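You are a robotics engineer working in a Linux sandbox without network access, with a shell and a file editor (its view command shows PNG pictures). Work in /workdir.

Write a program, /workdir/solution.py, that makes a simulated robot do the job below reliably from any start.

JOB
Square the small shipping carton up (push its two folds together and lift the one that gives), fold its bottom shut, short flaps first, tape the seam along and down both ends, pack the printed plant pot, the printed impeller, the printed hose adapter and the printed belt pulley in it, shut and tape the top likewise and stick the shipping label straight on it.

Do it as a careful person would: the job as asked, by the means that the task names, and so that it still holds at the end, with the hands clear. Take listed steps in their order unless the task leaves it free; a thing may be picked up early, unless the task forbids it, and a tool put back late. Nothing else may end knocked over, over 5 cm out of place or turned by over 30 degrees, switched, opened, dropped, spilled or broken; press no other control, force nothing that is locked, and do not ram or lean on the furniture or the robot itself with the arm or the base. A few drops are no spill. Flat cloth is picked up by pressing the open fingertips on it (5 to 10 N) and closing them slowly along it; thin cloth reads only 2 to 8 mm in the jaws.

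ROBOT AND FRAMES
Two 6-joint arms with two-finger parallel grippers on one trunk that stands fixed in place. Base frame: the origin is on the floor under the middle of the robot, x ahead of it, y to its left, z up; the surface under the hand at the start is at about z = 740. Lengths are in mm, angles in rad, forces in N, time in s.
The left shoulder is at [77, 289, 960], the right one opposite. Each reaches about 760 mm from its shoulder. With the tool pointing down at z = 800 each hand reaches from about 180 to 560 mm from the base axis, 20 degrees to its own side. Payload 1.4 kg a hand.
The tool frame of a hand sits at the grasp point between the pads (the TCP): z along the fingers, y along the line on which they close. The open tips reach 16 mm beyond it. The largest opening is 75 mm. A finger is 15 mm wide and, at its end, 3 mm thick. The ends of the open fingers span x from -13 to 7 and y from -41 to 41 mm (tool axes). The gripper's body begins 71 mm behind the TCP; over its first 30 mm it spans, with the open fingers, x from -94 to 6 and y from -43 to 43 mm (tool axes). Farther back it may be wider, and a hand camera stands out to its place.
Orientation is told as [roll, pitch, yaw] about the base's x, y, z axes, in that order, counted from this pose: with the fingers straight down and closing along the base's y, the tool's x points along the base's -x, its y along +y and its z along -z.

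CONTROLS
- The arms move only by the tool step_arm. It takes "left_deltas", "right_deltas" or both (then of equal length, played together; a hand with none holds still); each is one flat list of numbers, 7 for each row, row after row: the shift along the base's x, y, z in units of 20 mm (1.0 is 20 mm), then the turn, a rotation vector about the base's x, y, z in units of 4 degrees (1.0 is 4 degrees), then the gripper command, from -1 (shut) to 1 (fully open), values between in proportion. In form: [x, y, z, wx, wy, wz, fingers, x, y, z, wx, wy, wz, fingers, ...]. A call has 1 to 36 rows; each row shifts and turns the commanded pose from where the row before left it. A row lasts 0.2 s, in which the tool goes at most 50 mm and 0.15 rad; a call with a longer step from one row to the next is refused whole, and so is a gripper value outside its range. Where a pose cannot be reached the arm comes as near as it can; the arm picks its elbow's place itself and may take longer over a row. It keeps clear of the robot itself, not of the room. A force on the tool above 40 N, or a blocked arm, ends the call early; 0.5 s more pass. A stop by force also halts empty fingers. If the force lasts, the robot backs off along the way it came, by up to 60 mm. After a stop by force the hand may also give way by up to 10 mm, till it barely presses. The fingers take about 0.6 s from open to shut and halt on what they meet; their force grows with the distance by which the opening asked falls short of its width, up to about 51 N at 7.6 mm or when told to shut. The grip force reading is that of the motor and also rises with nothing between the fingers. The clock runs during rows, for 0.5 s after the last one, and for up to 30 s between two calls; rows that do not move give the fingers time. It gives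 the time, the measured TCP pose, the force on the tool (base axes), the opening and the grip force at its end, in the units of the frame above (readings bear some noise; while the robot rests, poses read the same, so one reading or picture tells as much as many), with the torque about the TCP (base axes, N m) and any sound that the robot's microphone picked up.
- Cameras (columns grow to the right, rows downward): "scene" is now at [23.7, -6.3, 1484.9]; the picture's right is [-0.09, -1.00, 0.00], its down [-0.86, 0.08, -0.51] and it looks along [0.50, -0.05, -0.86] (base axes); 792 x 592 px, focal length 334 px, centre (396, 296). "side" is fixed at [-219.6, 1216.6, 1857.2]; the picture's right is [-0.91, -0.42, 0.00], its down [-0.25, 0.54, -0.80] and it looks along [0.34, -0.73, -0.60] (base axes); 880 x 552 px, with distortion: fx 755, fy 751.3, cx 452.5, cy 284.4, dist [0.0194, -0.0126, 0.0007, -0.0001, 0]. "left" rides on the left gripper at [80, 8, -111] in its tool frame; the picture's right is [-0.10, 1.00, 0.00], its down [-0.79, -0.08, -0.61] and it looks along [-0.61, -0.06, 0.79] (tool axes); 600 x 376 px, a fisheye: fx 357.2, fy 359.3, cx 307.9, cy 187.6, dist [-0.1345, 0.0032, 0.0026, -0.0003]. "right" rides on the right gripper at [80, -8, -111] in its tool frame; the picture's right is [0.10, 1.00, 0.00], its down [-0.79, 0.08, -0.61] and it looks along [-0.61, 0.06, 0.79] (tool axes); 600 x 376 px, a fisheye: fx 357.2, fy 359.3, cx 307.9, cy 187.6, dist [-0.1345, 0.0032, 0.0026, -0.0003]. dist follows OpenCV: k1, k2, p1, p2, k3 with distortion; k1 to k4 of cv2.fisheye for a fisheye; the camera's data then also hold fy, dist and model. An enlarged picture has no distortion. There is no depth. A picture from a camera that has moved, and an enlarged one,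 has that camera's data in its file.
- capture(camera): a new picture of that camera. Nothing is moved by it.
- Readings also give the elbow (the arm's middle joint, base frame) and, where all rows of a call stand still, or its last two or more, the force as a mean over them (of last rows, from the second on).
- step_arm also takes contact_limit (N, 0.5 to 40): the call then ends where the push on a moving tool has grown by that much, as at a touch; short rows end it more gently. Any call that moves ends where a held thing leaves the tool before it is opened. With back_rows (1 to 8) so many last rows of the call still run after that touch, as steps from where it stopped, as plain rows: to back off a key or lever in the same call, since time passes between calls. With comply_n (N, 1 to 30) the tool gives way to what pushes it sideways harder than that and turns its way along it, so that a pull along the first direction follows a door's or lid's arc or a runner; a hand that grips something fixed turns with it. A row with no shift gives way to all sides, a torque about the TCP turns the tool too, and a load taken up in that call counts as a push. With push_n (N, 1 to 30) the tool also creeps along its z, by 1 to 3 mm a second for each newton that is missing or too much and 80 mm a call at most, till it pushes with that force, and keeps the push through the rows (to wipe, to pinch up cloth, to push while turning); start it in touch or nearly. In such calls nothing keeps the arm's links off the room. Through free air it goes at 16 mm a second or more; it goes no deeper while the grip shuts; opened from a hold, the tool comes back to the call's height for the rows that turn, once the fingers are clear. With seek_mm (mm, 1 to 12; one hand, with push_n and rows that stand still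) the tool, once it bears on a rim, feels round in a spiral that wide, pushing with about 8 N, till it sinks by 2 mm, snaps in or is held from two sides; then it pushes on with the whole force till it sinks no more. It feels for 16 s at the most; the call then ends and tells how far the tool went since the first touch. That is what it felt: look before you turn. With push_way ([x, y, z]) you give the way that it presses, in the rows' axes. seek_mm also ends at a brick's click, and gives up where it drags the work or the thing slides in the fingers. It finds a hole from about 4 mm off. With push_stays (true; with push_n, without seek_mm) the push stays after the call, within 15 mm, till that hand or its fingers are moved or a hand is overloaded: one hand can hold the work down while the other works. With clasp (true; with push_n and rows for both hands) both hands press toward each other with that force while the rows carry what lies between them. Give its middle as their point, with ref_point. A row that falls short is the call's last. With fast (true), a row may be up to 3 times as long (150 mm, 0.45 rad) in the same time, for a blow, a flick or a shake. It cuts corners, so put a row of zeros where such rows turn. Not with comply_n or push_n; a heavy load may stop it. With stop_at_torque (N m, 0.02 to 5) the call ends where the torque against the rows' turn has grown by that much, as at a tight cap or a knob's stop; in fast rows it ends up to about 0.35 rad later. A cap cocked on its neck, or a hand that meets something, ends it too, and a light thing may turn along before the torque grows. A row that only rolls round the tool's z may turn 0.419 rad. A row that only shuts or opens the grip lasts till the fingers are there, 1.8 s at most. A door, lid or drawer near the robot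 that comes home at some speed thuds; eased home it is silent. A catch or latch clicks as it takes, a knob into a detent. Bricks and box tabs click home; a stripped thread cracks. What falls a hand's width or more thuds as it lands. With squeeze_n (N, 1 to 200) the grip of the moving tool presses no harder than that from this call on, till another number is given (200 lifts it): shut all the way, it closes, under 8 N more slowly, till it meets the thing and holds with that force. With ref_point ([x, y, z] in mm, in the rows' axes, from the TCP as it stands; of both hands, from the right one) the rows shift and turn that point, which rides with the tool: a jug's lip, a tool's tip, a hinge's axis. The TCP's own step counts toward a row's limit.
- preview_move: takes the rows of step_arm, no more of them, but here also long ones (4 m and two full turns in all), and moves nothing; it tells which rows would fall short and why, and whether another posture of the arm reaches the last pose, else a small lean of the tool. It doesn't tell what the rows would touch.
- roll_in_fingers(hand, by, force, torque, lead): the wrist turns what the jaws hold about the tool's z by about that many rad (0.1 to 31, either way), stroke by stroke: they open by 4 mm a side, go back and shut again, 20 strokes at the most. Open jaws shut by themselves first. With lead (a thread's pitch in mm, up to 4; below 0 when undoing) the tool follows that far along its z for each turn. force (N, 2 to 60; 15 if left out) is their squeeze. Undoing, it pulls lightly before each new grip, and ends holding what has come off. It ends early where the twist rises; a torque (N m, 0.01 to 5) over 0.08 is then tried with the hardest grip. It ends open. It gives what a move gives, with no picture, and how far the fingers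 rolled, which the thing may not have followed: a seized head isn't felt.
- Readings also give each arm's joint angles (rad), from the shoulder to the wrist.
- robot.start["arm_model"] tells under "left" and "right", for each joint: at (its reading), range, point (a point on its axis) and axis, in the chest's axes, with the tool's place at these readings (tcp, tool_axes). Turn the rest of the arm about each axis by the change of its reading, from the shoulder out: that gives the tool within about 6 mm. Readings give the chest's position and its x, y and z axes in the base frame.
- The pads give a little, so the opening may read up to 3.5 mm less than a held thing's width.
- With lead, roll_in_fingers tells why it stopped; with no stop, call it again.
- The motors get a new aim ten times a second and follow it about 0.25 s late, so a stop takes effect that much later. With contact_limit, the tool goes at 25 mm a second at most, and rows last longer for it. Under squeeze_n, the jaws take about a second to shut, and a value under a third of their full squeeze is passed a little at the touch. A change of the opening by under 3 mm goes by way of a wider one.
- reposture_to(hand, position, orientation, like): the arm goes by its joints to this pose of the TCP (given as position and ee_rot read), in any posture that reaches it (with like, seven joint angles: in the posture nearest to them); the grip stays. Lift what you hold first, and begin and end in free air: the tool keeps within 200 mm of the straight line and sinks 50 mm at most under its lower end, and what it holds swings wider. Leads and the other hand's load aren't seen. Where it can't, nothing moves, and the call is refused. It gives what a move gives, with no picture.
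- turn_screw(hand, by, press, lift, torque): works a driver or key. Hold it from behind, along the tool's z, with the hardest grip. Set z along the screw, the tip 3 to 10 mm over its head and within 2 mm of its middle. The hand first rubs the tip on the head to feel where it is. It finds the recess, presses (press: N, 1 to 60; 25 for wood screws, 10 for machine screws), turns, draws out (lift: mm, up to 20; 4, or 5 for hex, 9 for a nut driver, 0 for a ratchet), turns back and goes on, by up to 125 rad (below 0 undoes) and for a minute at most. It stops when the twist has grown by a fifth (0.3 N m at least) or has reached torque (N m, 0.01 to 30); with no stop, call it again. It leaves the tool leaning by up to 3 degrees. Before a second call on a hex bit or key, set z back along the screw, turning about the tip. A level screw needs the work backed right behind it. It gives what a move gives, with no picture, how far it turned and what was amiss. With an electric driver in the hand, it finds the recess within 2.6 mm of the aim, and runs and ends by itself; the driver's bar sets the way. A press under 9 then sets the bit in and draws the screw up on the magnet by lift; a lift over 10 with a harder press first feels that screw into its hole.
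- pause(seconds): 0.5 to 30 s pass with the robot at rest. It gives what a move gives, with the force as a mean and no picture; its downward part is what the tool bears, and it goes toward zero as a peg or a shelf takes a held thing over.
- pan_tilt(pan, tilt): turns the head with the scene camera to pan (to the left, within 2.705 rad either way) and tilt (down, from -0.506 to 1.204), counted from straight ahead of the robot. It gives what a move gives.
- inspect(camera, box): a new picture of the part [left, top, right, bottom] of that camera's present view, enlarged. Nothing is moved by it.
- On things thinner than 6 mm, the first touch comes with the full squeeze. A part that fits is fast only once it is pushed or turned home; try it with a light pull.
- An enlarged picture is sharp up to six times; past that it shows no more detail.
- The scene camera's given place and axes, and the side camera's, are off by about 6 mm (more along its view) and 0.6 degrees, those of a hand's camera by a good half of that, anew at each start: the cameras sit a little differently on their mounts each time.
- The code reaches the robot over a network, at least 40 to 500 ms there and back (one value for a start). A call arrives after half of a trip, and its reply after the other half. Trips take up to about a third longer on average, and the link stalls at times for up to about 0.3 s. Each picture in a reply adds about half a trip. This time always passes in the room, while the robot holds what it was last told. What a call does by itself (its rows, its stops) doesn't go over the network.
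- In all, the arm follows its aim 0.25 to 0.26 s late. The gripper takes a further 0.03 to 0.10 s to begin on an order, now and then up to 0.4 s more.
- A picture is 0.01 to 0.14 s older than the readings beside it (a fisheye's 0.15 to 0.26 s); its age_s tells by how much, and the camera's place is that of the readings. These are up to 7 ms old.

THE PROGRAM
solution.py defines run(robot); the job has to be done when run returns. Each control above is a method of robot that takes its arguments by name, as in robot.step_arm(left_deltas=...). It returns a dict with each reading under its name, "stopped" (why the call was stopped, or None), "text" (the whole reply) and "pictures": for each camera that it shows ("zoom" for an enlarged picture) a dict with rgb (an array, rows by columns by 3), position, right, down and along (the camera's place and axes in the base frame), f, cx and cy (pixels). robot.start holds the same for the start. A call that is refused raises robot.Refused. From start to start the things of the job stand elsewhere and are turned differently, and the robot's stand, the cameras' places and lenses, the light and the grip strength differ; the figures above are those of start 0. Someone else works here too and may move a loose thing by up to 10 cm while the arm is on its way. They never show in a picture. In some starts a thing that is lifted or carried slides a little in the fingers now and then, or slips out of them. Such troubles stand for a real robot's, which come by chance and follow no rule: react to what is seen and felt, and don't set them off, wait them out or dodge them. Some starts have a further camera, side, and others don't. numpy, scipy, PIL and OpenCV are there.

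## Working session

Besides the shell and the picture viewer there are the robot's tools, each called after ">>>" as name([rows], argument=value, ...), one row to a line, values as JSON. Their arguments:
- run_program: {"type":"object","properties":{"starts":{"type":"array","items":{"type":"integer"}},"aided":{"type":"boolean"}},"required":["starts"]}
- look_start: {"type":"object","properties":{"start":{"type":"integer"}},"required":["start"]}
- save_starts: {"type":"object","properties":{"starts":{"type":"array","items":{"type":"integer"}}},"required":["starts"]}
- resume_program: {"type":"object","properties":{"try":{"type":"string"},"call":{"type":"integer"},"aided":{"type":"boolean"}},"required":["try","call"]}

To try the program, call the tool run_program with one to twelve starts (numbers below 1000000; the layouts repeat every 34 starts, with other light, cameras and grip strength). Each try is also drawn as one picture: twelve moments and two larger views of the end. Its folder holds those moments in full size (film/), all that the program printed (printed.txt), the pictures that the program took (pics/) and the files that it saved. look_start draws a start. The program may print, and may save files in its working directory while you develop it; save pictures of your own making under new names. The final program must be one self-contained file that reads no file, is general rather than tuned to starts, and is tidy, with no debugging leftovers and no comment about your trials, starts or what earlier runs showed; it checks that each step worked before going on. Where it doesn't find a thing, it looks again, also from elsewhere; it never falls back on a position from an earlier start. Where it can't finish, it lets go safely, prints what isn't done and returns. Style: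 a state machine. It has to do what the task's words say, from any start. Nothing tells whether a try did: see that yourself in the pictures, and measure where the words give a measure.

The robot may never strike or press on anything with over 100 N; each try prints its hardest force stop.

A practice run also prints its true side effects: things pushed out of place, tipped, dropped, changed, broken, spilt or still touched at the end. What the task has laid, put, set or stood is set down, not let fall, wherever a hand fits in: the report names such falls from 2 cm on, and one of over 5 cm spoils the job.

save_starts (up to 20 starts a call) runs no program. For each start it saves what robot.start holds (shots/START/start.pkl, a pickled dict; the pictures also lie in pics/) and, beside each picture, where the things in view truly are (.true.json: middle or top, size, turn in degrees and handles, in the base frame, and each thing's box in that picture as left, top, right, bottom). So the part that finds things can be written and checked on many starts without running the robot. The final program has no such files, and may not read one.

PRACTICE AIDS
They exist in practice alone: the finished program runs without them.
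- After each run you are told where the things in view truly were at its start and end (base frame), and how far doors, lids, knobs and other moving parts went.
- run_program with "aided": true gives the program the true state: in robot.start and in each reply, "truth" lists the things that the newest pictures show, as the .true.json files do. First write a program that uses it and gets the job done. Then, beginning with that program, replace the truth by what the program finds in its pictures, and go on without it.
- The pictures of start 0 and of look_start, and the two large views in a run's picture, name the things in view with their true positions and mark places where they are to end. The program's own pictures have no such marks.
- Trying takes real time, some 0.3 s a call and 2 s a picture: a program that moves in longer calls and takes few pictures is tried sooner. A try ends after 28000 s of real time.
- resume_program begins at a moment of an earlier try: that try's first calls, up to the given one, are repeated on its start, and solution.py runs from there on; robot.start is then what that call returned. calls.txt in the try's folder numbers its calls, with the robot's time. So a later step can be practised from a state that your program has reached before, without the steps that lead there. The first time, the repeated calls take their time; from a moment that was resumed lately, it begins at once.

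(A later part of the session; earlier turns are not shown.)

```bash
cd /workdir; cat src/50_plan.py; cat src/10_things.py
```

```text
# ---------------------------------------------------------------- where to work

class Sweep:
    """The room that some poses take up, with the carton's or the gun's own, and how near they come to the arms' limits."""

    def __init__(self, poses, *clouds):
        self.reach, spheres = 999, []
        for hand, aim, *burden in poses:
            q, spare = joints(hand, aim)
            self.reach = min(self.reach, spare)
            spheres.append(arm_spheres(hand, q, aim.opening or SHUT, *burden))
        self.spheres = np.vstack(spheres + list(clouds))

    def cost(self, obstacles, room=22, trunk_room=14):
        return shortfall(self.reach, 35) + shortfall(clearance(self.spheres, TRUNK), trunk_room) + shortfall(clearance(self.spheres, obstacles), room)


def shortfall(value, wanted):
    return max(0, wanted - value) ** 2


def cheapest(cost, candidates):
    costs = [cost(candidate) for candidate in candidates]
    return candidates[int(np.argmin(costs))], min(costs)


def squaring_sweep(flat):
    poses = [("left", pin_aim(flat, -140, 0))] + [("right", fold_aim(flat, angle)) for angle in (30, 90, 135)]
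    poses += [("right", fold_aim(flat, 0, 163)), ("right", hold_aim(flat, 5))] + [(hand, clasp_aim(hand, flat, STAND_UP, 0, 0, 20)) for hand in HANDS]
    leaning_wall = [cloud(flat, (END + rise, -TUBE, rise), (END + rise, TUBE, rise)) for rise in (25, 50, 75, 105)]
    return Sweep(poses, cloud(flat, FLAT_LOW, FLAT_HIGH), *leaning_wall)


def square_on_sweep(carton):
    poses = [("left", pinch_aim(carton, top, opening=50).back(back)) for top in (UPRIGHT, UPSIDE_DOWN) for back in (0, 60)]
    for hand in HANDS:
        poses += [(hand, clasp_aim(hand, carton, quarter, share, lift, gap)) for quarter in (STAND_UP, LAY_DOWN, SET_UPRIGHT)
                  for share, lift, gap in ((0, 0, 22), (.4, 15, 0), (1, 15, 0), (1, 0, 22)) if share > .5 or quarter != STAND_UP]
        poses += [(hand, short_flap_aim(hand, carton, UPSIDE_DOWN, angle)) for angle in (0, 160)]
    poses += [("left", short_flap_aim("left", carton, UPRIGHT, 0, 25, 0, 5))]
    poses += [(part.hand, slot_aim(part, carton, SLOTS[part].entry, 0, height)) for part in (ADAPTER, POT) for height in (75, 200)]
    return Sweep(poses, cloud(carton, (-END, -TUBE, 0), (END, TUBE, 2 * FLANK)))


def taping_sweep(carton):
    poses = [(hand, slide_aim(hand, carton, UPSIDE_DOWN + 30)) for hand in HANDS]
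    for top in (UPRIGHT, UPSIDE_DOWN):
        poses += [("left", pinch_aim(carton, top, 66)), ("left", straddle_aim(carton, top, 90, 80)), ("left", steady_aim(carton, top))]
        poses += [("right", roller_aim(carton, REVERSED_GRIP, along, top + up, pitch), gun_burden(REVERSED_GRIP))
                  for along, up, pitch in ((-145, -50, -15), (-135, 20, -15), (98, 7, 15), (124, -50, 52), (150, 40, 40))]
    return Sweep(poses, cloud(carton, (-END, -FLANK, 0), (END, FLANK, UPSIDE_DOWN)))


def gun_sweep(gun, grips):
    poses = [("right", gun_grip_aim(gun, grip, lift, 56)) for grip in grips for lift in (0, 70)]
    return Sweep(poses, gun.put(GUN_SPHERES + vec(0, 0, GUN_HALF, 0)))


def best_gun_grip(spots, obstacles):
    """The plain grip that suits the gun at all of some spots."""
    return PLAIN_GRIPS[cheapest(lambda tilt: tilt + sum(gun_sweep(spot, [PLAIN_GRIPS[tilt]]).cost(obstacles) for spot in spots), list(PLAIN_GRIPS))[0]]


def part_sweep(hand, part, spot, way, tilt):
    aim = part_aim(part, spot, way, tilt, opening=WIDE)
    return Sweep([(hand, aim), (hand, aim.shifted(70 * Z))])


def best_grasp(hand, part, spot, tilts, obstacles):
    """The way and tilt for picking up a part, and what they cost."""
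    natural = azimuth(outward(hand, spot.origin))

    def cost(choice):
        return part_sweep(hand, part, spot, heading(natural + choice[0]), choice[1]).cost(obstacles, 16, 30) + (choice[0] / 20) ** 2 + choice[1] / 5

    (turn, tilt), least = cheapest(cost, [(turn, tilt) for turn in range(-105, 106, 15) for tilt in tilts])
    return heading(natural + turn), tilt, least


def best_label_grip(label, obstacles):
    """The angle to the label's length and the tilt at which the left hand takes it best."""
    def cost(choice):
        grip = label_aim(label, LABEL_HEIGHT, *choice, opening=36)
        poses = [("left", aim) for aim in (grip, grip.back(40), grip.shifted(70 * label.along + 60 * Z))]
        return Sweep(poses).cost(obstacles, 10, 30) + (choice[0] / 3) ** 2 + (choice[1] / 2) ** 2

    return cheapest(cost, [(skew, tilt) for skew in range(-50, 51, 5) for tilt in (10, 20, 30, 40, 50)])[0]


class Plan:
    """Spots for squaring the carton, for two-handed work, for taping, and for laying the gun down in between."""

    def __init__(self, scene):
        self.scene = scene
        self.fixed = scene.fixed_boxes()
        self.parts = [part_box(part, spot) for part, spot in scene.parts.items()]
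        self.parked = []
        self.grips = (best_gun_grip([scene.gun], self.fixed), REVERSED_GRIP)
        self.square_on = self.station(square_on_sweep, SQUARE_ON, Spot(425, 0, 0), FLANK + 15)
        self.taping = self.station(taping_sweep, ASLANT, Spot(450, -80, 0), 130)
        turned = [cloud(self.square_on.towards(self.taping, share), (-END, -FLANK, 0), (END, FLANK, 10)) for share in (.3, .6)]
        later = [square_on_sweep(self.square_on).spheres, taping_sweep(self.taping).spheres, *turned]
        for _ in range(2):              # these two spots vie for the room on the right
            self.squaring = self.station(squaring_sweep, SQUARE_ON, scene.carton, 135)
            if self.squaring_cost(scene.carton) < self.squaring_cost(self.squaring) + 60:
                self.squaring = scene.carton
            dragged = [cloud(scene.carton.towards(self.squaring, share), FLAT_LOW, FLAT_HIGH) for share in np.linspace(0, 1, 6)]
            self.work = np.vstack([squaring_sweep(self.squaring).spheres, *dragged, *later])
            self.parking = self.parking_spot()
            self.parked = gun_boxes(self.parking)
        self.busy = np.vstack([self.work, gun_sweep(self.parking, self.grips).spheres, gun_sweep(scene.gun, self.grips[:1]).spheres])

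    def inland(self, point):
        """How far a point lies behind the table's front edge."""
        return (point - self.scene.bench.origin) @ self.scene.bench.along

    def in_the_way(self, spheres, room=14):
        return sum(120 for box in self.parts if clearance(spheres, [box]) < room)

    def station_cost(self, sweep_of, spot, inland):
        sweep = sweep_of(spot)
        return sweep.cost(self.fixed) + shortfall(clearance(sweep.spheres, self.parked), 22) + self.in_the_way(sweep.spheres) \
            + 3 * shortfall(self.inland(spot.origin), inland)

    def squaring_cost(self, flat):
        return self.station_cost(squaring_sweep, flat, 135) + shortfall(8, abs(wrap(flat.yaw - SQUARE_ON)))

    def station(self, sweep_of, yaw, liked, inland):
        def cost(spot):
            return self.station_cost(sweep_of, spot, inland) + (spot.off(liked)[0] / 12) ** 2

        best = cheapest(cost, [Spot(x, y, yaw) for x in range(390, 520, 30) for y in range(-180, 121, 40)])[0]
        return cheapest(cost, [Spot(best.x + x, best.y + y, yaw) for x in range(-20, 21, 8) for y in (-20, 0, 20)])[0]

    def parking_cost(self, gun):
        if min(self.inland(gun.at(along)) for along in (-130, 130)) < 25 or clearance(gun.put(GUN_SPHERES + vec(0, 0, GUN_HALF, 0)), self.fixed) < 5:
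            return 1e6
        sweep = gun_sweep(gun, self.grips)
        carton = Box(self.taping, (-END, -FLANK, 0), (END, FLANK, UPSIDE_DOWN))
        room = clearance(self.work, gun_boxes(gun))
        return sweep.cost(self.fixed + [carton]) + self.in_the_way(sweep.spheres, 28) + shortfall(room, 22) + 2000 * (room < 3)

    def parking_spot(self):
        spots = [Spot(x, y, yaw) for x in range(260, 621, 45) for y in range(-540, -259, 45) for yaw in (*range(-130, -50, 15), *range(45, 125, 15))]
        best = cheapest(self.parking_cost, spots)[0]
        return cheapest(self.parking_cost, [Spot(best.x + x, best.y + y, best.yaw + yaw) for x in range(-24, 25, 12)
                                            for y in range(-24, 25, 12) for yaw in (-7, 0, 7)])[0]

    def part_cost(self, part, spot):
        """How badly a part at a spot hinders the work, or is out of reach when its turn comes."""
        others = [part_box(other, at) for other, at in self.scene.parts.items() if other != part]
        carton = Box(self.square_on, (-END - 35, -FLANK, 0), (END + 35, FLANK, UPSIDE_DOWN))
        grasp = best_grasp(part.hand, part, spot, (SLOTS[part].tilt,), self.fixed + others + self.parked + [carton])[2]
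        return grasp + 4 * shortfall(clearance(self.busy, [part_box(part, spot)]), 16)

    def better_spot(self, part):
        """The hand that should move a part before the work begins, and to which spot; that is None where it can stay."""
        spot, bench = self.scene.parts[part], self.scene.bench
        present = self.part_cost(part, spot)
        if present < 200:
            return part.hand, None
        now = self.scene.boxes(without=part)
        grasps = {hand: best_grasp(hand, part, spot, TILTS, now) for hand in HANDS}
        hand = min(HANDS, key=lambda side: grasps[side][2] + 400 * (side != part.hand))
        spots = [Spot(*bench.at(ahead, right)[:2], 0) for ahead in range(42, 400, 28) for right in range(20, 960, 28)]
        spots = [s for s in spots if clearance(np.r_[s.at(0, 0, 20), 27][None], now) > 14
                 and all(190 < norm(level(s.origin - (60, 300 * SIDE[side], 0))) < (560 if side == part.hand else 645) for side in (hand, part.hand))]
        spots = sorted(spots, key=lambda s: 4 * shortfall(clearance(self.busy, [part_box(part, s)]), 25) + s.off(spot)[0] / 10)[:36]
        if not spots:
            return hand, None
        best, cost = cheapest(lambda s: self.part_cost(part, s) + best_grasp(hand, part, s, grasps[hand][1:2], now)[2] + s.off(spot)[0] / 10, spots)
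        return hand, best if cost < present - 40 else None


class Scene:
    """Where the things are, as last seen or left."""

    def __init__(self):
        self.bench = self.board = self.feeder = self.gun = self.carton = None
        self.carton_size = (FLAT_LOW, FLAT_HIGH)
        self.parts = {}

    def fixed_boxes(self, without=None):
        boxes = room_boxes(self.bench) if self.bench else []
        boxes += [board_box(self.board)] if self.board else []
        return boxes + (feeder_boxes(self.feeder) if self.feeder and without != "feeder" else [])

    def boxes(self, without=None):
        boxes = self.fixed_boxes(without) + [part_box(part, spot) for part, spot in self.parts.items() if part != without]
        boxes += gun_boxes(self.gun) if self.gun and without != "gun" else []
        return boxes + ([Box(self.carton, *self.carton_size)] if self.carton and without != "carton" else [])


# ---------------------------------------------------------------- the shapes of things, each in its own frame

class Box:
    """An obstacle: a box between two corners, in the frame of a spot, optionally leaning back."""

    def __init__(self, spot, low, high, lean=0):
        self.axes = spot.axes @ rot(Y, lean)
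        self.centre = spot.origin + self.axes @ (vec(low) + vec(high)) / 2
        self.half = (vec(high) - vec(low)) / 2

    def corners(self):
        return self.centre + corners(-self.half, self.half) @ self.axes.T


def clearance(spheres, boxes):
    """The least distance between the spheres and the boxes; negative where they overlap."""
    if not boxes:
        return 999.0
    local = (spheres[:, :3] - vec([b.centre for b in boxes])[:, None]) @ vec([b.axes for b in boxes])
    out = np.abs(local) - vec([b.half for b in boxes])[:, None]
    distance = np.sqrt((np.maximum(out, 0) ** 2).sum(2)) + np.minimum(out.max(2), 0)
    return float((distance - spheres[:, 3]).min())


def separation(a, b):
    """The least distance between two sets of spheres."""
    return float((np.sqrt(((a[:, None, :3] - b[:, :3]) ** 2).sum(2)) - a[:, None, 3] - b[:, 3]).min())


ORIGIN = Spot(0, 0, 0)
PLATE_BACK, PLATE_FRONT, PLATE_SIDE, PLATE_TOP = -72.6, 153.7, 408.2, 893.0
TRUNK = [Box(ORIGIN, (PLATE_BACK, -PLATE_SIDE, 85), (PLATE_FRONT, PLATE_SIDE, PLATE_TOP - TABLE)),
         Box(ORIGIN, (-70, -30, 0), (-10, 30, 700)), Box(ORIGIN, (-70, -70, 690), (50, 70, 850))]

# A part is a stack of drums (radius, bottom, top); it is gripped with the fingertips at grip height.
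Part = namedtuple("Part", "name colour hand drums grip")
POT = Part("plant pot", "purple", "left", ((20.5, 0, 8), (23, 8, 17), (25.5, 17, 40), (24, 40, 48)), 22)
IMPELLER = Part("impeller", "red", "left", ((27, 0, 4), (25, 4, 20), (8, 20, 26)), 3)
ADAPTER = Part("hose adapter", "green", "right", ((22.5, 0, 18), (25, 18, 22), (16, 22, 38)), 6)
PULLEY = Part("belt pulley", "yellow", "right", ((23, 0, 3), (20, 3, 19), (23, 19, 22)), 6)
PARTS = (IMPELLER, PULLEY, ADAPTER, POT)


def part_size(part):
    return max(d[0] for d in part.drums), part.drums[-1][2]


def part_box(part, spot):
    radius, height = part_size(part)
    return Box(spot, (-radius, -radius, 0), (radius, radius, height))


# The tape gun lies on its side, x towards its roller; its own frame has z = 0 in the middle of the tape's width.
GUN_HALF = 29.0
GUN_ROLL = drum(33, 11, 51, -23, 26)
GUN_HANDLE = corners((-149, -26, -16), (-25, -8, 13))
GUN_ROLLER = drum(140, -49, 11, -24, 24)
ROLLER = vec(142, -51, 0)
GUN_TAPE = np.vstack([drum(142, -51, 12, -23, 24), drum(66, 20, 8, -23, 24)])
GUN_SPHERES = np.vstack([beads((-138, -17, 0), (-30, -17, 0), 18, 6), np.c_[ring(33, 11, 0, 24, 6), np.full(6, 34)],
                         [(100, -22, 0, 28), (140, -47, -14, 16), (140, -47, 14, 16)]])


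def gun_boxes(spot):
    return [Box(spot, (-153, -30, 0), (-20, -4, 48)), Box(spot, (-22, -47, 0), (90, 63, 60)),
            Box(spot, (90, -63, 0), (154, -5, 58))]


# The feeder's x points to the label's free end.
FEEDER = corners((-59, -60, 0), (59, 60, 75))
LABEL_LENGTH, LABEL_WIDTH, LABEL_HEIGHT, LABEL_AHEAD = 114.0, 76.0, 75.0, 26.0
LABEL = corners((-LABEL_LENGTH / 2, -LABEL_WIDTH / 2, 0), (LABEL_LENGTH / 2, LABEL_WIDTH / 2, 0))


def feeder_boxes(spot):
    return [Box(spot, (-59, -60, 0), (59, 60, 76)), Box(spot, (59, -39, 60), (84, 39, 78))]


# The instruction board leans back along its x; it is known by its brown pictures (to the left, up, radius).
BOARD_LEAN = 25
BOARD_PICTURES = ((148, 226, 28), (50, 228, 32), (-48, 228, 30), (-147, 228, 33), (148, 140, 35), (50, 142, 38),
                  (-49, 132, 34), (100, 52, 39), (-99, 50, 42))


def board_pictures(spot, grown=0):
    return [spot.put(ring(up, left, 0, radius + grown)[:, ::-1] @ rot(Y, BOARD_LEAN).T) for left, up, radius in BOARD_PICTURES]


def board_box(spot):
    return Box(spot, (0, -212, 0), (90, 212, 300), BOARD_LEAN)


# The carton's x runs along its seam. Flat, its spot is the middle of the lower long wall.
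END, FLANK, WALL, FLAP = 113.0, 77.0, 104.0, 75.0
TUBE = WALL / 2 + FLAP
UPSIDE_DOWN, UPRIGHT = 181.0, 108.0       # the height of the shut upper face, standing on the open flaps or on the bottom
FLAT_LOW, FLAT_HIGH, FLAT_SLOT = vec(-261, -TUBE, 0), vec(111, TUBE, 11), -42.0


def lying_shape(skew):
    """The carton on its long wall, with the end walls at an angle: 0 is flat and 90 is square."""
    top = vec(-150 * cos(skew), 0, max(150 * sin(skew) + 3, 11))
    low = corners((-END + 1, -TUBE, 0), (END - 1, TUBE, 0))[::2]
    return np.vstack([low, low + top])


def tube_shape(skew):
    """The carton on an open end, with the end walls at an angle to the long ones."""
    return corners((-END, -FLANK, 0), (END, FLANK, 2 * TUBE)) @ vec(X, (cos(skew), sin(skew), 0), Z)


def standing_shape(top, flaps=()):
    """The walls, and the upper flaps (left, right, near, far) folded in by their angles."""
    bodies = [corners((-END, -FLANK, 0), (END, FLANK, top - 3))]
    for angle, out, hinge, width in zip(flaps, (X, -X, Y, -Y), (END - 3, END - 3, FLANK, FLANK), (71, 71, 110, 110)):
        edge = hinge * out + (top - 4) * Z + width * np.outer((1, -1), cross(Z, out))
        bodies.append(np.vstack([edge, edge + FLAP * (cos(angle) * Z - sin(angle) * out)]))
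    return bodies


def room_boxes(bench):
    """The walls, the door beside the bench, and the next job's things beyond the yellow line."""
    return [Box(bench, (-900, -1200, -200), (700, -1010, 900)), Box(bench, (-900, -1200, -200), (-80, -905, 900)),
            Box(bench, (630, -1200, -200), (800, 900, 900)), Box(bench, (70, 40, 0), (300, 150, 45)),
            Box(bench, (50, 150, 0), (330, 700, 95)), Box(Spot(*bench.at(370, -220)[:2], bench.yaw), (0, -215, 0), (90, 215, 300), BOARD_LEAN)]


def table_box(bench):
    return Box(bench, (0, -1010, -40), (630, 900, 0))


def cloud(spot, low, high):
    """Points, as spheres of no size, that fill the lower and the upper face of a box."""
    x, y = (np.linspace(a, b, math.ceil((b - a) / 38) + 1) for a, b in zip(low[:2], high[:2]))
    return spot.put(np.stack(np.meshgrid(x, y, (low[2], high[2]), [0.]), -1).reshape(-1, 4))
```

```bash
cd /workdir; cat dev/harness.py; cat lg; cat sm; for s in 0 2 3 4 10; do echo "=== $s"; grep "^## \|^== " runs/091_start$s/log.txt | cut -c1-150 | head -24; done
```

```text
# ---- development harness
import pickle as _pk, sys as _sys, glob as _glob, traceback as _tb, os as _os, json as _json
np.set_printoptions(precision=1,suppress=True,linewidth=170)
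def _log(*a):
    with open('log.txt','a') as f: f.write(' '.join(map(str,a))+'\n')
_I=lambda v:','.join('%d'%round(float(x)) for x in v)
class _Rec:
    def __init__(s,robot): s._r=robot; s.Refused=robot.Refused; s.start=robot.start; s.n=0; s.truth={}; s.fresh={}
    def __getattr__(s,name):
        def f(**kw):
            s.n+=1; rep=getattr(s._r,name)(**kw)
            if rep.get('pictures'): s.fresh={t['name']:t for t in rep.get('truth',[])}; s.truth.update(s.fresh)
            for l in rep['text'].split('\n'):
                if l.startswith('heard') or 'out of reach' in l or 'stopped in' in l: _log('   !',l[:180])
            return rep
        return f
def _caller():
    f=_sys._getframe(2)
    while f and not isinstance(f.f_locals.get('self'),Job) or f.f_code.co_name in ('travel','rest','feel','press'): f=f.f_back
    return '%s:%d'%(f.f_code.co_name[:10],f.f_lineno-_L0)
_L0=Job.run.__code__.co_firstlineno-int(_JOBLINE)
_move=Arms.move
def _lmove(s,*a,**k):
    try: _move(s,*a,**k)
    finally:
        o='#%d %ds %s %s'%(s.robot.n,s.reading['time_s'],_caller(),_sys._getframe(1).f_code.co_name[:3])
        for h in HANDS:
            if h in k:
                pt=s.aim[h].loads[0][1] if s.burden[h] and s.burden[h].weight>2 and s.aim[h].loads else None
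                o+=' |%s %s e%s F%s w%.1f'%(h[0],_I(s.pose(h).tip),_I(s.beyond(h,s.aim[h],pt)),_I(s.reading[h+'_wrist_force']),s.width(h))
        _log(o)
Arms.move=_lmove
def _tc(R):
    T=R.fresh; N='small shipping carton'; o=''
    if N in T: o='C %s y%s t%s '%(_I(T[N]['centre']),T[N].get('yaw'),T[N].get('tilt'))
    if N+' inside' in T: o+='in %s '%_I(T[N+' inside']['top'])
    return o+' '.join('%s=%d'%(''.join(w[0] for w in n[22:].replace(' flap','').split()),t['now']) for n,t in sorted(T.items()) if n.startswith(N) and 'now' in t)
def _wrap(name,show):
    g=globals()[name]
    def f(*a,**k):
        r=g(*a,**k); _log('   >',name,'#%d'%_R.n,show(r,a)); return r
    globals()[name]=f
_T=lambda n:(lambda t:t and _I(t['centre'])+' y%s t%s'%(t.get('yaw'),t.get('tilt')))(_R.fresh.get(n))
_wrap('fit_carton',lambda r,a:'%s %s q%.2f | %s'%(_I(r[0]),r[1],r[2],_tc(_R)))
_wrap('find_flat',lambda r,a:'%s | %s'%(r and _I(r),_T('small shipping carton')))
_wrap('find_gun',lambda r,a:'%s | %s'%(r and _I(r),_T(next((k for k in _R.fresh if 'gun' in k),''))))
_wrap('find_label',lambda r,a:'%s | %s'%(r and _I(r),_T('shipping label')))
_wrap('refine_gun',lambda r,a:'%s from %s | %s'%(r and _I(r),_I(a[1]),_T(next((k for k in _R.fresh if 'gun' in k),''))))
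_wrap('refine_part',lambda r,a:'%s %s from %s | %s'%(a[1].name,r and _I(r),_I(a[2]),_T('printed '+a[1].name)))
_cv=Job.carton_view
def _lcv(s,*a):
    v=_cv(s,*a)
    if _sys._getframe(1).f_code.co_name not in ('look_at_carton','check_carton','stand_up','turn_over','look_at_lying_carton'): _log('   > view #%d'%_R.n,_tc(_R))
    return v
Job.carton_view=_lcv
class _Pk(_pk.Pickler):
    def persistent_id(s,o):
        if o is _R: return 'robot'
        if isinstance(o,Part): return 'part:'+o.name
        if isinstance(o,type) and globals().get(o.__name__) is o and o is not Rotation: return 'class:'+o.__name__
class _Un(_pk.Unpickler):
    def persistent_load(s,k): return _R if k=='robot' else globals()[k[6:]] if k[0]=='c' else next(p for p in PARTS if p.name==k[5:])
def _key(r): return [round(float(x),1) for x in [r['time_s'],*r['left_position'],*r['right_position']]]
_MOST=4
def run(robot):
    global _R
    _R=_Rec(robot); job=None
    try:
        if robot.start['time_s']>1:
            best=min(((abs(vec(_json.load(open(f)))-_key(robot.start))@vec(.2,1,1,1,1,1,1),-_os.path.getmtime(f),f) for f in _glob.glob('/workdir/runs/*/snap_*.json')))
            f=best[2][:-4]+'pkl'; job,_R.n=_Un(open(f,'rb')).load(); _log('resumed',f,round(best[0],1),job.state); job.arms.reading=robot.start
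            globals()["job"]=job; exec(_PATCH,globals())
        else: job=Job(_R)
        step=Job.step
        def lstep(s):
            _log('== %s call %d'%(s.state,_R.n)); name='snap_%03d_%s'%(_R.n,s.state)
            s.arms.reading={k:v for k,v in s.arms.reading.items() if k!='pictures'}
            if s.eyes.camera: s.eyes.camera.rgb=None
            _Pk(open(name+'.pkl','wb')).dump((s,_R.n)); _json.dump(_key(s.arms.reading),open(name+'.json','w'))
            if s.state==_STOP or s.visits['recover',s.top]>=_MOST: raise SystemExit
            step(s)
            if s.state=='make_room' and name.endswith('survey'):
                p,sc=s.plan,s.scene; _log('plan',*map(_I,(p.squaring,p.square_on,p.taping,p.parking)),'bench',_I(sc.bench),'board',sc.board and _I(sc.board),'mount',s.eyes.mount)
                _pk.dump({**{k:getattr(sc,k) and tuple(getattr(sc,k)) for k in ('bench','board','feeder','gun','carton')},'parts':{p.name:tuple(v) for p,v in sc.parts.items()}},open('scene.pkl','wb'))
        Job.step=lstep; job.run(); _log('== end',job.state)
    except SystemExit: _log('== stopped')
    except Exception: _log('== EXC',_tb.format_exc()[-700:])
_wrap('refine_grip',lambda r,a:'%s'%(r and turn_between(a[2].axes,r.axes)))
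_wrap('refine_label',lambda r,a:'%s from %s | %s %s'%(r and np.array(r),np.array(a[2]),_T('shipping label'),_tc(_R)))
_sd=Job.set_down
def _lsd(s,*a):
    r=_sd(s,*a); s.eyes.robot.capture(camera='scene'); _log('   > parts',[(n[8:12],_I(t['centre']),t.get('tilt')) for n,t in _R.fresh.items() if n.startswith('printed')],_tc(_R)[:50]); return r
Job.set_down=_lsd
def _stepwise(job,every=2,cam='side'):
    move=Arms.move
    def m(*a,**k):
        L=[v for v in k.values() if isinstance(v,list)]
        n=len(L[0]) if L else 1
        if _sys._getframe(1).f_code.co_name in ('travel','touch'): return move(*a,**k)
        for i in range(0,n,every):
            move(*a,**{h:(v[i:i+every] if isinstance(v,list) else v) for h,v in k.items()})
            p=_R.capture(camera=cam)['pictures'][cam]; _log('   > step #%d'%_R.n,_tc(_R))
    Arms.move=m
_wrap('find_posture',lambda r,a:r[1])
def print(*a): _log('## ',*a)
_rs=Arms.resync
def _lrs(s,h):
    e=s.beyond(h,s.aim[h]); _rs(s,h); _log('   > resync',h,_I(e),'->',_I(s.beyond(h,s.aim[h])),s.reading['text'][:60].replace('\n',' '))
Arms.resync=_lrs
_wrap('taped_share',lambda r,a:'%.2f'%r)
#!/bin/bash
# lg run_number [start] [from pattern]
for d in /workdir/runs/$1_*${2}; do echo "=== $d"; grep -v '^  File\|^    \s*[~^a-zJ]' $d/log.txt | sed -n "/${3:-.}/,\$p" | cut -c1-190; done
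#!/bin/bash
# sm run...   one-line-per-state summary
for r in "$@"; do for d in /workdir/runs/${r}_*; do echo "=== $(basename $d): $(grep -o '^== [a-zA-Z_]*' $d/log.txt | cut -c4- | sed 's/fold_short_flaps/S/;s/fold_long_flaps/L/;s/make_room/mr/;s/survey/sv/;s/turn_over/to/;s/stand_up/su/;s/fetch_gun/fg/;s/check_tape/ct/;s/spread_flaps/sp/;s/return_gun/rg/;s/fetch_label/fl/;s/stick_label/sl/;s/smooth_label/sm/;s/recover/!/' | tr '\n' ' ')"
awk '/^#[0-9]/{n=$1} /^## |Error|stopped in/{print "    " n, substr($0,1,150)}' $d/log.txt | head -${N:-7}; done; done
=== 0
== survey call 0
== make_room call 8
== fetch_gun call 32
== align call 56
== align call 64
== square call 65
== stand_up call 88
== stand_up call 101
== square_again call 103
== stand_up call 113
##  stand_up: the carton does not look as it should
== recover call 122
== stand_up call 129
##  stand_up: the carton does not look as it should
== recover call 138
== stand_up call 145
== fold_short_flaps call 147
##  fold_short_flaps: the short flaps did not go down
== recover call 154
== fold_short_flaps call 161
== fold_long_flaps call 181
== tape call 202
##  tape: the move ended early: stopped in row 18 (right hand): the arm was blocked; the commanded pose is now the measured one
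== recover call 236
=== 2
== survey call 0
== make_room call 8
== fetch_gun call 32
== align call 56
== align call 63
== square call 64
== stand_up call 85
##  stand_up: the carton does not look as it should
== recover call 94
== stand_up call 101
== fold_short_flaps call 103
== fold_long_flaps call 114
== tape call 135
##  tape: the move ended early: stopped in row 9 (left hand): the arm was blocked (hand on something outside); the commanded pose is now the measured 
== recover call 178
== refold_long_flaps call 192
== tape call 201
##  tape: the move ended early: stopped in row 10 (left hand): the arm was blocked (hand on something outside); the commanded pose is now the measured
== recover call 242
== refold_long_flaps call 257
== tape call 266
##  tape: the move ended early: stopped in row 2 (left hand): the arm was blocked (hand on something outside); the commanded pose is now the measured 
== recover call 309
== refold_long_flaps call 323
=== 3
== survey call 0
== make_room call 8
##  make_room: the impeller was not under the hand
== recover call 21
== make_room call 28
== fetch_gun call 52
== align call 76
== align call 83
== square call 84
== stand_up call 107
##  stand_up: the carton does not look as it should
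== recover call 116
== stand_up call 123
##  stand_up: the right hand cannot reach [636. -67. 881.]
== recover call 125
== stand_up call 130
##  stand_up: the right hand cannot reach [636. -67. 881.]
== recover call 132
== stand_up call 137
== stopped
=== 4
== survey call 0
== make_room call 8
== fetch_gun call 80
== align call 105
== align call 112
== square call 113
== stand_up call 135
##  stand_up: the carton does not look as it should
== recover call 144
== stand_up call 151
== fold_short_flaps call 153
== fold_long_flaps call 164
== tape call 185
##  tape: the move ended early: stopped in row 10 (left hand): the arm was blocked (hand on something outside); the commanded pose is now the measured
== recover call 227
== refold_long_flaps call 241
== tape call 250
##  tape: the move ended early: stopped in row 10 (left hand): the arm was blocked (hand on something outside); the commanded pose is now the measured
== recover call 291
== refold_long_flaps call 305
== tape call 314
##  tape: the move ended early: stopped in row 10 (left hand): the arm was blocked (hand on something outside); the commanded pose is now the measured
== recover call 355
== refold_long_flaps call 369
=== 10
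== survey call 0
== make_room call 8
== fetch_gun call 56
##  fetch_gun: the tape gun was not under the hand
== recover call 64
== fetch_gun call 70
== align call 99
== align call 107
== square call 108
== stand_up call 130
== square_again call 132
== stand_up call 142
##  stand_up: the carton does not look as it should
== recover call 151
== stand_up call 158
== fold_short_flaps call 160
== fold_long_flaps call 180
== tape call 201
##  tape: the roller did not bear on the carton
== recover call 247
== refold_long_flaps call 261
##  refold_long_flaps: the left hand cannot reach [ 427.  -60. 1009.]
== recover call 264
== refold_long_flaps call 270
```

```bash
cd /workdir; grep -n "^def \|^class \|    def " src/20_vision.py; sed -n '/^def fit_carton/,/^def find_flat/p' src/20_vision.py; sed -n '/^def find_posture/,/^def /p' src/20_vision.py
```

```text
12:class View:
15:    def __init__(self, picture, mount=np.zeros(6), white=None):
27:    def pixels(self, points):
31:    def on_level(self, pixels, z):
36:    def sample(self, image, points):
41:    def find_white(self):
51:    def colour(self, *names):
62:    def silhouette(self, bodies):
70:    def hide(self, bodies):
73:    def hide_spheres(self, spheres, grown=10):
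80:    def evidence(self, mask, neutral=None):
85:    def blobs(self, mask, z, least_area):
96:class Match:
99:    def __init__(self, view, model, *evidences):
102:    def score(self, values):
106:    def best(self, guesses, step):
114:    def quality(self, values):
120:    def spill(self, values):
128:def find_mount(pictures):
147:        def misfit(trial):
156:def find_bench(view):
178:def work_top(bench, height=0):
183:def find_gun(view, bench):
188:    def model(v):
200:def refine_gun(view, gun, height=None):
202:    def model(v):
211:def refine_grip(view, tool, grip):
213:    def model(v):
223:def part_match(view, part, mask):
229:def find_part(view, part, bench):
240:def refine_part(view, part, spot, height=None):
256:def find_board(view, bench):
263:def find_flat(view, bench):
281:def find_label(view, bench):
299:def refine_label(view, carton, label, height=1, dip=0):
304:    def model(v):
316:def fit_carton(view, guess, shape, extra=(), reach=0):
325:def find_posture(view, guess, depth, height):
339:def taped_share(view, carton, top):
347:class Eyes:
350:    def __init__(self, robot, arms):
354:    def picture(self, pan, tilt):
360:    def calibrate(self):
366:    def view(self, picture):
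372:    def overview(self):
375:    def close_up(self, point, half):
384:    def from_hand(self, hand):
def fit_carton(view, guess, shape, extra=(), reach=0):
    """Fits shape(*extra) to the picture near a guess; gives its spot, the extra values and the fit's quality."""
    match = Match(view, lambda v: [[Spot(*v[:3]).put(body) for body in shape(*v[3:])]], view.evidence(view.colour("card"), view.colour("black")))
    shifts = np.arange(-reach, reach + 1, 25) if reach else (-18, 0, 18)
    guesses = [(guess.x + x, guess.y + y, guess.yaw + yaw, *extra) for x in shifts for y in shifts for yaw in ((-20, 0, 20) if reach else (0,))]
    values = match.best(guesses, (8, 8, 4) + (8,) * len(extra))
    return Spot(*values[:3]), values[3:], match.quality(values) - match.spill(values)


def find_posture(view, guess, depth, height):
    """About where the squared carton is, and which way up, by where its dark inside or its tape shows."""
    spot, _, quality = fit_carton(view, guess, lambda: [corners((-END, -depth / 2, 0), (END, depth / 2, height))], (), 100)
    top = view.silhouette([spot.put(corners((-95, -65, height), (95, 65, height)))]) & view.seen > 0
    near = view.silhouette([spot.put(corners((-95, depth / 2, 20), (95, depth / 2, 150)))]) & view.seen > 0
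    if quality < .6 or min(top.sum(), near.sum()) < 100:
        raise Trouble("the carton was not found")
    _, saturation, value = view.hsv
    if np.percentile(value[top], 12) < .55 * np.percentile(value[top], 90):
        return spot, "open"
    stripes = [np.percentile(saturation[face], 88) - np.percentile(saturation[face], 25) for face in (top, near)]
    return spot, "upside down" if stripes[0] > .11 else "backwards" if stripes[1] > .11 else "lying"


def taped_share(view, carton, top):
    """The share of the seam on which the deeper colour of the tape shows."""
    view.colour()
    lines = [[(along, across, top - 3) for along in range(-95, 96, 5)] for across in (-54, 0, 54)]
    near, seam, far = np.nan_to_num(view.sample(view.hsv[1], carton.put(lines)))
    return float((seam > np.median([near, far]) + .1).mean())


class Eyes:
    """The head's camera, corrected by its mount's error, and the hands' cameras."""

    def __init__(self, robot, arms):
        self.robot, self.arms = robot, arms
        self.mount, self.white, self.camera = np.zeros(6), None, None

    def picture(self, pan, tilt):
        self.arms.note(self.robot.pan_tilt(pan=pan, tilt=tilt))
        picture = self.robot.capture(camera="scene")["pictures"]["scene"]
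        self.camera = View(picture)
        return picture

    def calibrate(self):
        pictures = [self.picture(0, tilt) for tilt in (1.2, 1.05)]
        self.mount = find_mount(pictures)
        self.white = View(pictures[-1], self.mount).find_white()
        return self.view(pictures[-1])

    def view(self, picture):
        view = View(picture, self.mount, self.white)
        for hand in HANDS:
            view.hide_spheres(self.arms.spheres(hand))
        return view

    def overview(self):
        return self.view(self.robot.capture(camera="scene")["pictures"]["scene"])

    def close_up(self, point, half):
        """An enlarged picture that reaches so many mm to either side of a point."""
        rows, columns = self.camera.size
        wide = min(half * self.camera.focal[0] / ((point - self.camera.position) @ self.camera.axes[:, 2]), columns / 2)
        reach = vec(wide, wide * rows / columns)
        middle = np.clip(self.camera.pixels(point), reach, vec(columns, rows) - reach)
        box = [int(v) for v in (*(middle - reach), *(middle + reach))]
        return self.view(self.robot.inspect(camera="scene", box=box)["pictures"]["zoom"])

    def from_hand(self, hand):
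        self.arms.pause(.5)
        view = View(self.robot.inspect(camera=hand, box=[60, 38, 540, 338])["pictures"]["zoom"])
        colours = view.rgb[::4, ::4].reshape(-1, 3)
        plain = colours[(colours.min(1) > .72 * colours.max(1)) & (colours.max(1) > 70)]
        view.white = np.median(plain, 0) if len(plain) > 200 else self.white
        return view


def find_posture(view, guess, depth, height):
    """About where the squared carton is, and which way up, by where its dark inside or its tape shows."""
    spot, _, quality = fit_carton(view, guess, lambda: [corners((-END, -depth / 2, 0), (END, depth / 2, height))], (), 100)
    top = view.silhouette([spot.put(corners((-95, -65, height), (95, 65, height)))]) & view.seen > 0
    near = view.silhouette([spot.put(corners((-95, depth / 2, 20), (95, depth / 2, 150)))]) & view.seen > 0
    if quality < .6 or min(top.sum(), near.sum()) < 100:
        raise Trouble("the carton was not found")
    _, saturation, value = view.hsv
    if np.percentile(value[top], 12) < .55 * np.percentile(value[top], 90):
        return spot, "open"
    stripes = [np.percentile(saturation[face], 88) - np.percentile(saturation[face], 25) for face in (top, near)]
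    return spot, "upside down" if stripes[0] > .11 else "backwards" if stripes[1] > .11 else "lying"


def taped_share(view, carton, top):
```

```bash
cd /workdir; for s in 0 2 3 4 10; do echo "=== $s"; awk '/^== stand_up/{p=1} /^== fold_short/{p=0} p' runs/091_start$s/log.txt | grep "fit_carton\|^## \|^==\|posture\|clasp\|carry_c\|true_up" | sed 's/ [bflr][btw]=.*//' | cut -c1-170 | head -20; done
```

```text
=== 0
== stand_up call 88
   > fit_carton #89 443,-45,93 [] q0.92 | C 465,-53,742 y-91.0 t0 in 420,-53,819
   > find_posture #89 lying
   > fit_carton #90 451,-55,180 [28.8] q0.96 | C 465,-53,742 y-91.0 t0 in 420,-53,819
   > fit_carton #90 466,-52,90 [91.1] q0.99 | C 465,-53,742 y-91.0 t0 in 420,-53,819
   > fit_carton #90 466,-53,90 [91.5] q0.99 | C 465,-53,742 y-91.0 t0 in 420,-53,819
#91 175s clasp:452 tra |l 468,84,864 e1,-1,0 F0,1,5 w61.2 |r 466,-190,866 e1,0,2 F-1,1,1 w61.8
   > fit_carton #92 466,-53,90 [] q0.99 | C 465,-53,742 y-91.0 t0 in 420,-53,819
#93 176s clasp:454 cla |l 467,86,837 e-1,3,-2 F-3,-2,-1 w61.2 |r 465,-190,840 e0,-2,1 F-2,0,3 w61.8
#94 178s clasp:456 cla |l 468,63,842 e1,3,3 F2,7,-4 w61.5 |r 459,-164,842 e-7,2,3 F-2,-5,-1 w61.8
#95 185s carry_cart:474 car |l 398,63,905 e-2,-11,18 F-8,0,4 w61.0 |r 399,-146,911 e-1,8,24 F-4,-2,6 w61.5
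#96 186s carry_cart:475 car |l 404,66,888 e4,-8,23 F0,3,6 w61.2 |r 404,-145,910 e4,9,45 F-10,-4,13 w61.0
   > fit_carton #97 378,-51,96 [87.4] q0.92 | C 425,-36,742 y-84.0 t0 in 381,-41,819
#98 188s true_up:493 tru |l 406,66,885 e-2,-7,20 F-3,2,4 w61.2 |r 404,-145,909 e11,8,44 F0,-5,10 w61.5
   > fit_carton #99 378,-47,96 [90.5] q0.92 | C 425,-36,742 y-84.0 t0 in 381,-41,818
#100 190s unclasp:480 unc |l 407,103,876 e-1,2,-3 F2,-1,-2 w61.2 |r 405,-181,898 e12,0,19 F0,1,4 w61.8
#101 196s unclasp:481 tra |l 394,302,1219 e0,2,-1 F1,0,1 w61.2 |r 392,-303,1217 e-2,-3,-3 F1,0,0 w61.8
== stand_up call 101
   > fit_carton #102 403,-62,93 [] q0.89 | C 425,-36,742 y-84.0 t0 in 381,-40,818
   > find_posture #102 lying
=== 2
== stand_up call 85
   > fit_carton #86 425,-10,90 [] q0.91 | C 449,-12,742 y-90.0 t0 in 405,-12,819
   > find_posture #86 lying
   > fit_carton #87 434,-8,180 [27.1] q0.94 | C 449,-12,742 y-90.0 t0 in 405,-12,819
   > fit_carton #87 450,-13,90 [91.6] q0.99 | C 449,-12,742 y-90.0 t0 in 405,-12,819
   > fit_carton #87 450,-12,90 [91.3] q0.99 | C 449,-12,742 y-90.0 t0 in 405,-12,819
#88 165s clasp:452 tra |l 450,123,866 e1,-2,2 F0,1,3 w62.4 |r 452,-150,866 e1,0,2 F0,1,1 w62.4
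   > fit_carton #89 450,-13,90 [] q0.99 | C 449,-12,742 y-90.0 t0 in 405,-12,819
#90 166s clasp:454 cla |l 448,123,840 e-1,0,1 F-2,1,3 w62.4 |r 450,-148,840 e-1,0,1 F-3,-2,4 w62.4
#91 168s clasp:456 cla |l 448,100,843 e-2,0,4 F-2,8,3 w62.4 |r 447,-125,843 e-4,0,4 F-1,-7,0 w62.1
#92 175s carry_cart:474 car |l 408,71,897 e0,-2,10 F-6,5,2 w62.4 |r 409,-155,897 e1,-3,10 F-2,-6,3 w62.4
#93 176s carry_cart:475 car |l 416,71,893 e8,-2,28 F0,8,6 w62.7 |r 416,-155,892 e8,-2,27 F3,-9,7 w62.4
   > fit_carton #94 403,-43,76 [92.7] q0.61 | C 315,-38,857 y-89.0 t76 in 378,-37,920
   > fit_carton #94 402,-43,76 [92.6] q0.61 | C 315,-38,857 y-89.0 t76 in 378,-37,920
##  stand_up: the carton does not look as it should
== recover call 94
== stand_up call 101
   > fit_carton #102 403,-25,91 [] q0.91 | C 302,-25,866 y-89.0 t90 in 378,-24,911
   > find_posture #102 open
   > fit_carton #103 378,-29,91 [85.4] q0.95 | C 302,-25,866 y-89.0 t90 in 378,-24,911
=== 3
== stand_up call 107
   > fit_carton #108 475,6,90 [] q0.90 | C 500,5,742 y-89.0 t0 in 455,5,819
   > find_posture #108 lying
   > fit_carton #109 501,5,91 [91.6] q0.96 | C 500,5,742 y-89.0 t0 in 455,5,819
   > fit_carton #109 501,4,91 [91.8] q0.96 | C 500,5,742 y-89.0 t0 in 455,5,819
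   > fit_carton #109 501,5,91 [91.7] q0.96 | C 500,5,742 y-89.0 t0 in 455,5,819
#110 205s clasp:452 tra |l 500,139,863 e0,-3,-1 F0,0,2 w62.2 |r 504,-129,864 e2,4,0 F0,0,2 w61.9
   > fit_carton #111 501,4,91 [] q0.97 | C 500,5,742 y-89.0 t0 in 455,5,819
#112 207s clasp:454 cla |l 499,139,838 e-1,0,-1 F-1,0,3 w62.2 |r 501,-129,838 e-1,2,-1 F-2,0,3 w61.9
#113 209s clasp:456 cla |l 496,118,840 e-4,0,1 F-3,7,4 w62.2 |r 508,-114,838 e6,-5,-1 F-4,-6,4 w61.9
#114 215s carry_cart:474 car |l 459,102,896 e-1,-14,9 F-4,0,0 w62.2 |r 458,-100,894 e-2,16,7 F-6,0,-2 w61.9
#115 217s carry_cart:475 car |l 459,102,878 e-1,-14,13 F0,0,1 w62.2 |r 460,-100,879 e0,16,14 F5,-2,1 w61.9
   > fit_carton #116 514,-54,118 [9.1] q0.51 | C 402,16,853 y-62.0 t65 in 447,40,926
   > fit_carton #116 572,-41,118 [64.5] q0.47 | C 402,16,853 y-62.0 t65 in 447,40,926
##  stand_up: the carton does not look as it should
== recover call 116
== stand_up call 123
   > fit_carton #124 589,78,100 [] q0.89 | C 480,57,866 y-62.0 t90 in 548,93,911
   > find_posture #124 open
   > fit_carton #125 556,69,118 [71.] q0.99 | C 480,57,866 y-62.0 t90 in 548,93,911
=== 4
== stand_up call 135
   > fit_carton #136 485,-29,91 [] q0.92 | C 509,-14,742 y-88.0 t0 in 464,-16,819
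   > find_posture #136 lying
   > fit_carton #137 510,-14,91 [83.] q0.99 | C 509,-14,742 y-88.0 t0 in 464,-16,819
   > fit_carton #137 510,-14,91 [83.] q0.99 | C 509,-14,742 y-88.0 t0 in 464,-16,819
   > fit_carton #137 510,-14,91 [82.9] q0.99 | C 509,-14,742 y-88.0 t0 in 464,-16,819
#138 228s clasp:452 tra |l 509,128,865 e2,5,1 F0,1,3 w62.3 |r 514,-151,867 e1,0,3 F-4,1,4 w61.4
   > fit_carton #139 510,-13,92 [] q0.99 | C 509,-14,742 y-88.0 t0 in 464,-16,819
#140 229s clasp:454 cla |l 506,124,839 e-1,2,0 F-5,1,5 w62.3 |r 511,-150,840 e-2,-2,1 F-1,0,2 w61.4
#141 231s clasp:456 cla |l 502,97,843 e-5,-3,4 F0,5,1 w62.0 |r 509,-127,844 e-4,0,5 F1,-7,4 w61.4
#142 237s carry_cart:474 car |l 442,130,902 e4,-2,15 F-4,6,4 w62.3 |r 440,-95,893 e2,-3,6 F-11,-6,1 w61.4
#143 239s carry_cart:475 car |l 448,131,896 e10,-1,31 F2,9,6 w62.3 |r 445,-93,889 e7,-2,24 F0,-8,7 w61.7
   > fit_carton #144 436,-7,86 [39.] q0.61 | C 345,20,856 y-89.0 t73 in 405,22,921
   > fit_carton #144 436,-7,86 [38.4] q0.61 | C 345,20,856 y-89.0 t73 in 405,22,921
##  stand_up: the carton does not look as it should
== recover call 144
== stand_up call 151
   > fit_carton #152 433,37,92 [] q0.92 | C 331,34,866 y-88.0 t90 in 408,36,911
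   > find_posture #152 open
   > fit_carton #153 408,31,92 [86.6] q0.95 | C 331,34,866 y-88.0 t90 in 408,36,911
=== 10
== stand_up call 130
   > fit_carton #131 431,-19,93 [] q0.92 | C 454,0,742 y-88.0 t0 in 410,-2,819
   > find_posture #131 lying
   > fit_carton #132 456,1,92 [76.4] q0.97 | C 454,0,742 y-88.0 t0 in 410,-2,819
   > fit_carton #132 456,1,92 [76.4] q0.97 | C 454,0,742 y-88.0 t0 in 410,-2,819
   > fit_carton #132 456,1,92 [76.4] q0.97 | C 454,0,742 y-88.0 t0 in 410,-2,819
== square_again call 132
   > fit_carton #133 456,1,92 [76.5] q0.97 | C 454,0,742 y-88.0 t0 in 410,-2,819
   > fit_carton #133 456,1,92 [76.4] q0.97 | C 454,0,742 y-88.0 t0 in 410,-2,819
   > fit_carton #133 456,1,92 [76.4] q0.97 | C 454,0,742 y-88.0 t0 in 410,-2,819
== stand_up call 142
   > fit_carton #143 436,1,92 [] q0.90 | C 458,0,742 y-87.0 t0 in 414,-2,819
   > find_posture #143 lying
   > fit_carton #144 445,-1,183 [29.8] q0.92 | C 458,0,742 y-87.0 t0 in 414,-2,819
   > fit_carton #144 460,0,92 [91.2] q0.97 | C 458,0,742 y-87.0 t0 in 414,-2,819
   > fit_carton #144 460,2,93 [90.5] q0.97 | C 458,0,742 y-87.0 t0 in 414,-2,819
#145 253s clasp:452 tra |l 457,137,866 e2,0,2 F1,1,3 w61.9 |r 466,-135,864 e1,2,0 F-3,1,5 w61.9
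   > fit_carton #146 460,0,92 [] q0.97 | C 458,0,742 y-87.0 t0 in 414,-2,819
#147 254s clasp:454 cla |l 454,136,839 e-1,1,0 F-2,0,2 w61.9 |r 463,-133,838 e-2,2,-1 F-3,0,3 w61.9
#148 256s clasp:456 cla |l 452,114,843 e-3,1,4 F3,8,-2 w61.8 |r 464,-113,840 e-1,0,1 F0,-7,1 w61.8
```

```bash
cd /workdir; for d in runs/08[0-9]_start* runs/091_start*; do echo -n "$(basename $d): "; awk '/^== stand_up/{p=1} /^== fold_short/{p=0} p' $d/log.txt | grep -A2 "carry_cart:[0-9]* car" | grep "fit_carton\|carry_c" | sed 's/ [bflr][btw]=.*//' | head -3 | sed 's/.*|l [0-9,-]* e/l/; s/ w[0-9.]* |r [0-9,-]* e/ r/; s/ w[0-9.]*$//; s/.*fit_carton #[0-9]* [0-9,-]*//; s/C [0-9,-]*//; s/ in .*//' | tr '\n' ';'; echo; done 2>/dev/null | grep -v ": $"
```

```text
080_start9: l-2,-1,1 F-2,4,0 r1,1,-2 F2,-6,-1;l-2,-1,1 F-2,4,0 r1,1,-2 F3,-5,-2; [92.7] q0.97 |  y-91.0 t89;
081_start13: l1,-3,3 F-2,0,0 r0,4,4 F-4,-2,-1;l2,-8,10 F-4,1,3 r1,7,9 F4,-1,0; [116.6] q0.93 |  y-112.0 t85;
081_start2: l-2,-1,3 F7,6,0 r1,-1,0 F-5,-4,0;l0,0,12 F-2,7,5 r3,0,11 F-2,-6,4; [86.8] q0.96 |  y-88.0 t90;
081_start22: l-1,-1,4 F3,5,0 r0,0,-2 F-6,-3,-1;l2,-3,16 F-6,6,5 r-1,-1,3 F-1,-5,0; [79.6] q0.92 |  y-84.0 t86;
081_start5: l-4,-2,-2 F-4,4,-1 r-1,-1,-1 F-11,-3,1;l0,-2,7 F4,4,2 r0,-1,5 F-1,-4,3; [90.2] q0.95 |  y-91.0 t90;
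081_start9: l-4,-2,1 F-10,3,2 r2,-1,-1 F-5,-4,0;l1,-3,11 F0,4,3 r1,-1,0 F-2,-4,0; [82.6] q0.97 |  y-84.0 t89;
087_start13: l-2,-13,7 F-8,-1,1 r-1,13,13 F-10,2,2;l-2,-13,12 F0,1,2 r0,13,14 F-2,-1,1; [252.4] q0.51 |  y-116.0 t63;
087_start2: l0,0,7 F-6,4,2 r0,-1,5 F-2,-5,1;l4,0,18 F1,7,5 r3,-1,15 F0,-8,5; [87.2] q0.96 |  y-89.0 t90;
087_start22: l-1,0,10 F-3,5,2 r1,-1,-3 F3,-4,-1;l3,-2,15 F-1,4,3 r2,-2,3 F-1,-5,2; [82.6] q0.95 |  y-84.0 t90;
087_start5: l-4,0,1 F-6,5,0 r-2,-2,-1 F-6,-6,0;l2,0,14 F-6,7,5 r4,-1,12 F0,-7,4; [86.9] q0.90 |  y-90.0 t87;
087_start9: l-3,-3,7 F-5,4,0 r3,-3,-3 F-8,-3,1;l2,-5,18 F2,7,4 r3,-4,3 F1,-7,1; [79.6] q0.91 |  y-84.0 t86;
091_start0: l-2,-11,18 F-8,0,4 r-1,8,24 F-4,-2,6;l4,-8,23 F0,3,6 r4,9,45 F-10,-4,13; [87.4] q0.92 |  y-84.0 t0;
091_start10: l0,4,4 F-6,6,2 r7,5,18 F-2,-5,4;l4,4,17 F1,10,5 r10,5,32 F5,-9,7; [152.4] q0.49 |  y-95.0 t65;
091_start11: l-1,2,-4 F0,5,0 r1,-1,1 F-4,-5,0;l3,1,8 F0,6,4 r5,0,14 F-1,-7,5; [91.9] q0.85 |  y-93.0 t85;
091_start16: l-3,-12,9 F-5,0,1 r-3,13,6 F0,0,-1;l-2,-12,12 F-1,1,2 r-2,13,8 F0,0,1; [27.4] q0.82 |  y-64.0 t46;
091_start17: l-4,1,-2 F2,6,1 r0,-1,0 F-5,-4,-1;l-1,1,7 F-2,5,5 r1,-1,9 F0,-6,4; [90.4] q0.94 |  y-90.0 t90;
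091_start2: l0,-2,10 F-6,5,2 r1,-3,10 F-2,-6,3;l8,-2,28 F0,8,6 r8,-2,27 F3,-9,7; [92.7] q0.61 |  y-89.0 t76;
091_start22: l0,-1,8 F-9,5,2 r-1,-2,-3 F-3,-5,0;l4,-3,17 F3,6,2 r0,-3,4 F-2,-5,1; [80.6] q0.94 |  y-83.0 t89;
091_start3: l-1,-14,9 F-4,0,0 r-2,16,7 F-6,0,-2;l-1,-14,13 F0,0,1 r0,16,14 F5,-2,1; [9.1] q0.51 |  y-62.0 t65;
091_start4: l4,-2,15 F-4,6,4 r2,-3,6 F-11,-6,1;l10,-1,31 F2,9,6 r7,-2,24 F0,-8,7; [39.] q0.61 |  y-89.0 t73;
091_start8: l-1,0,0 F-5,4,0 r-1,-4,-1 F-6,-5,0;l0,0,10 F-2,6,4 r1,-3,10 F0,-7,6; [89.2] q0.98 |  y-89.0 t90;
```

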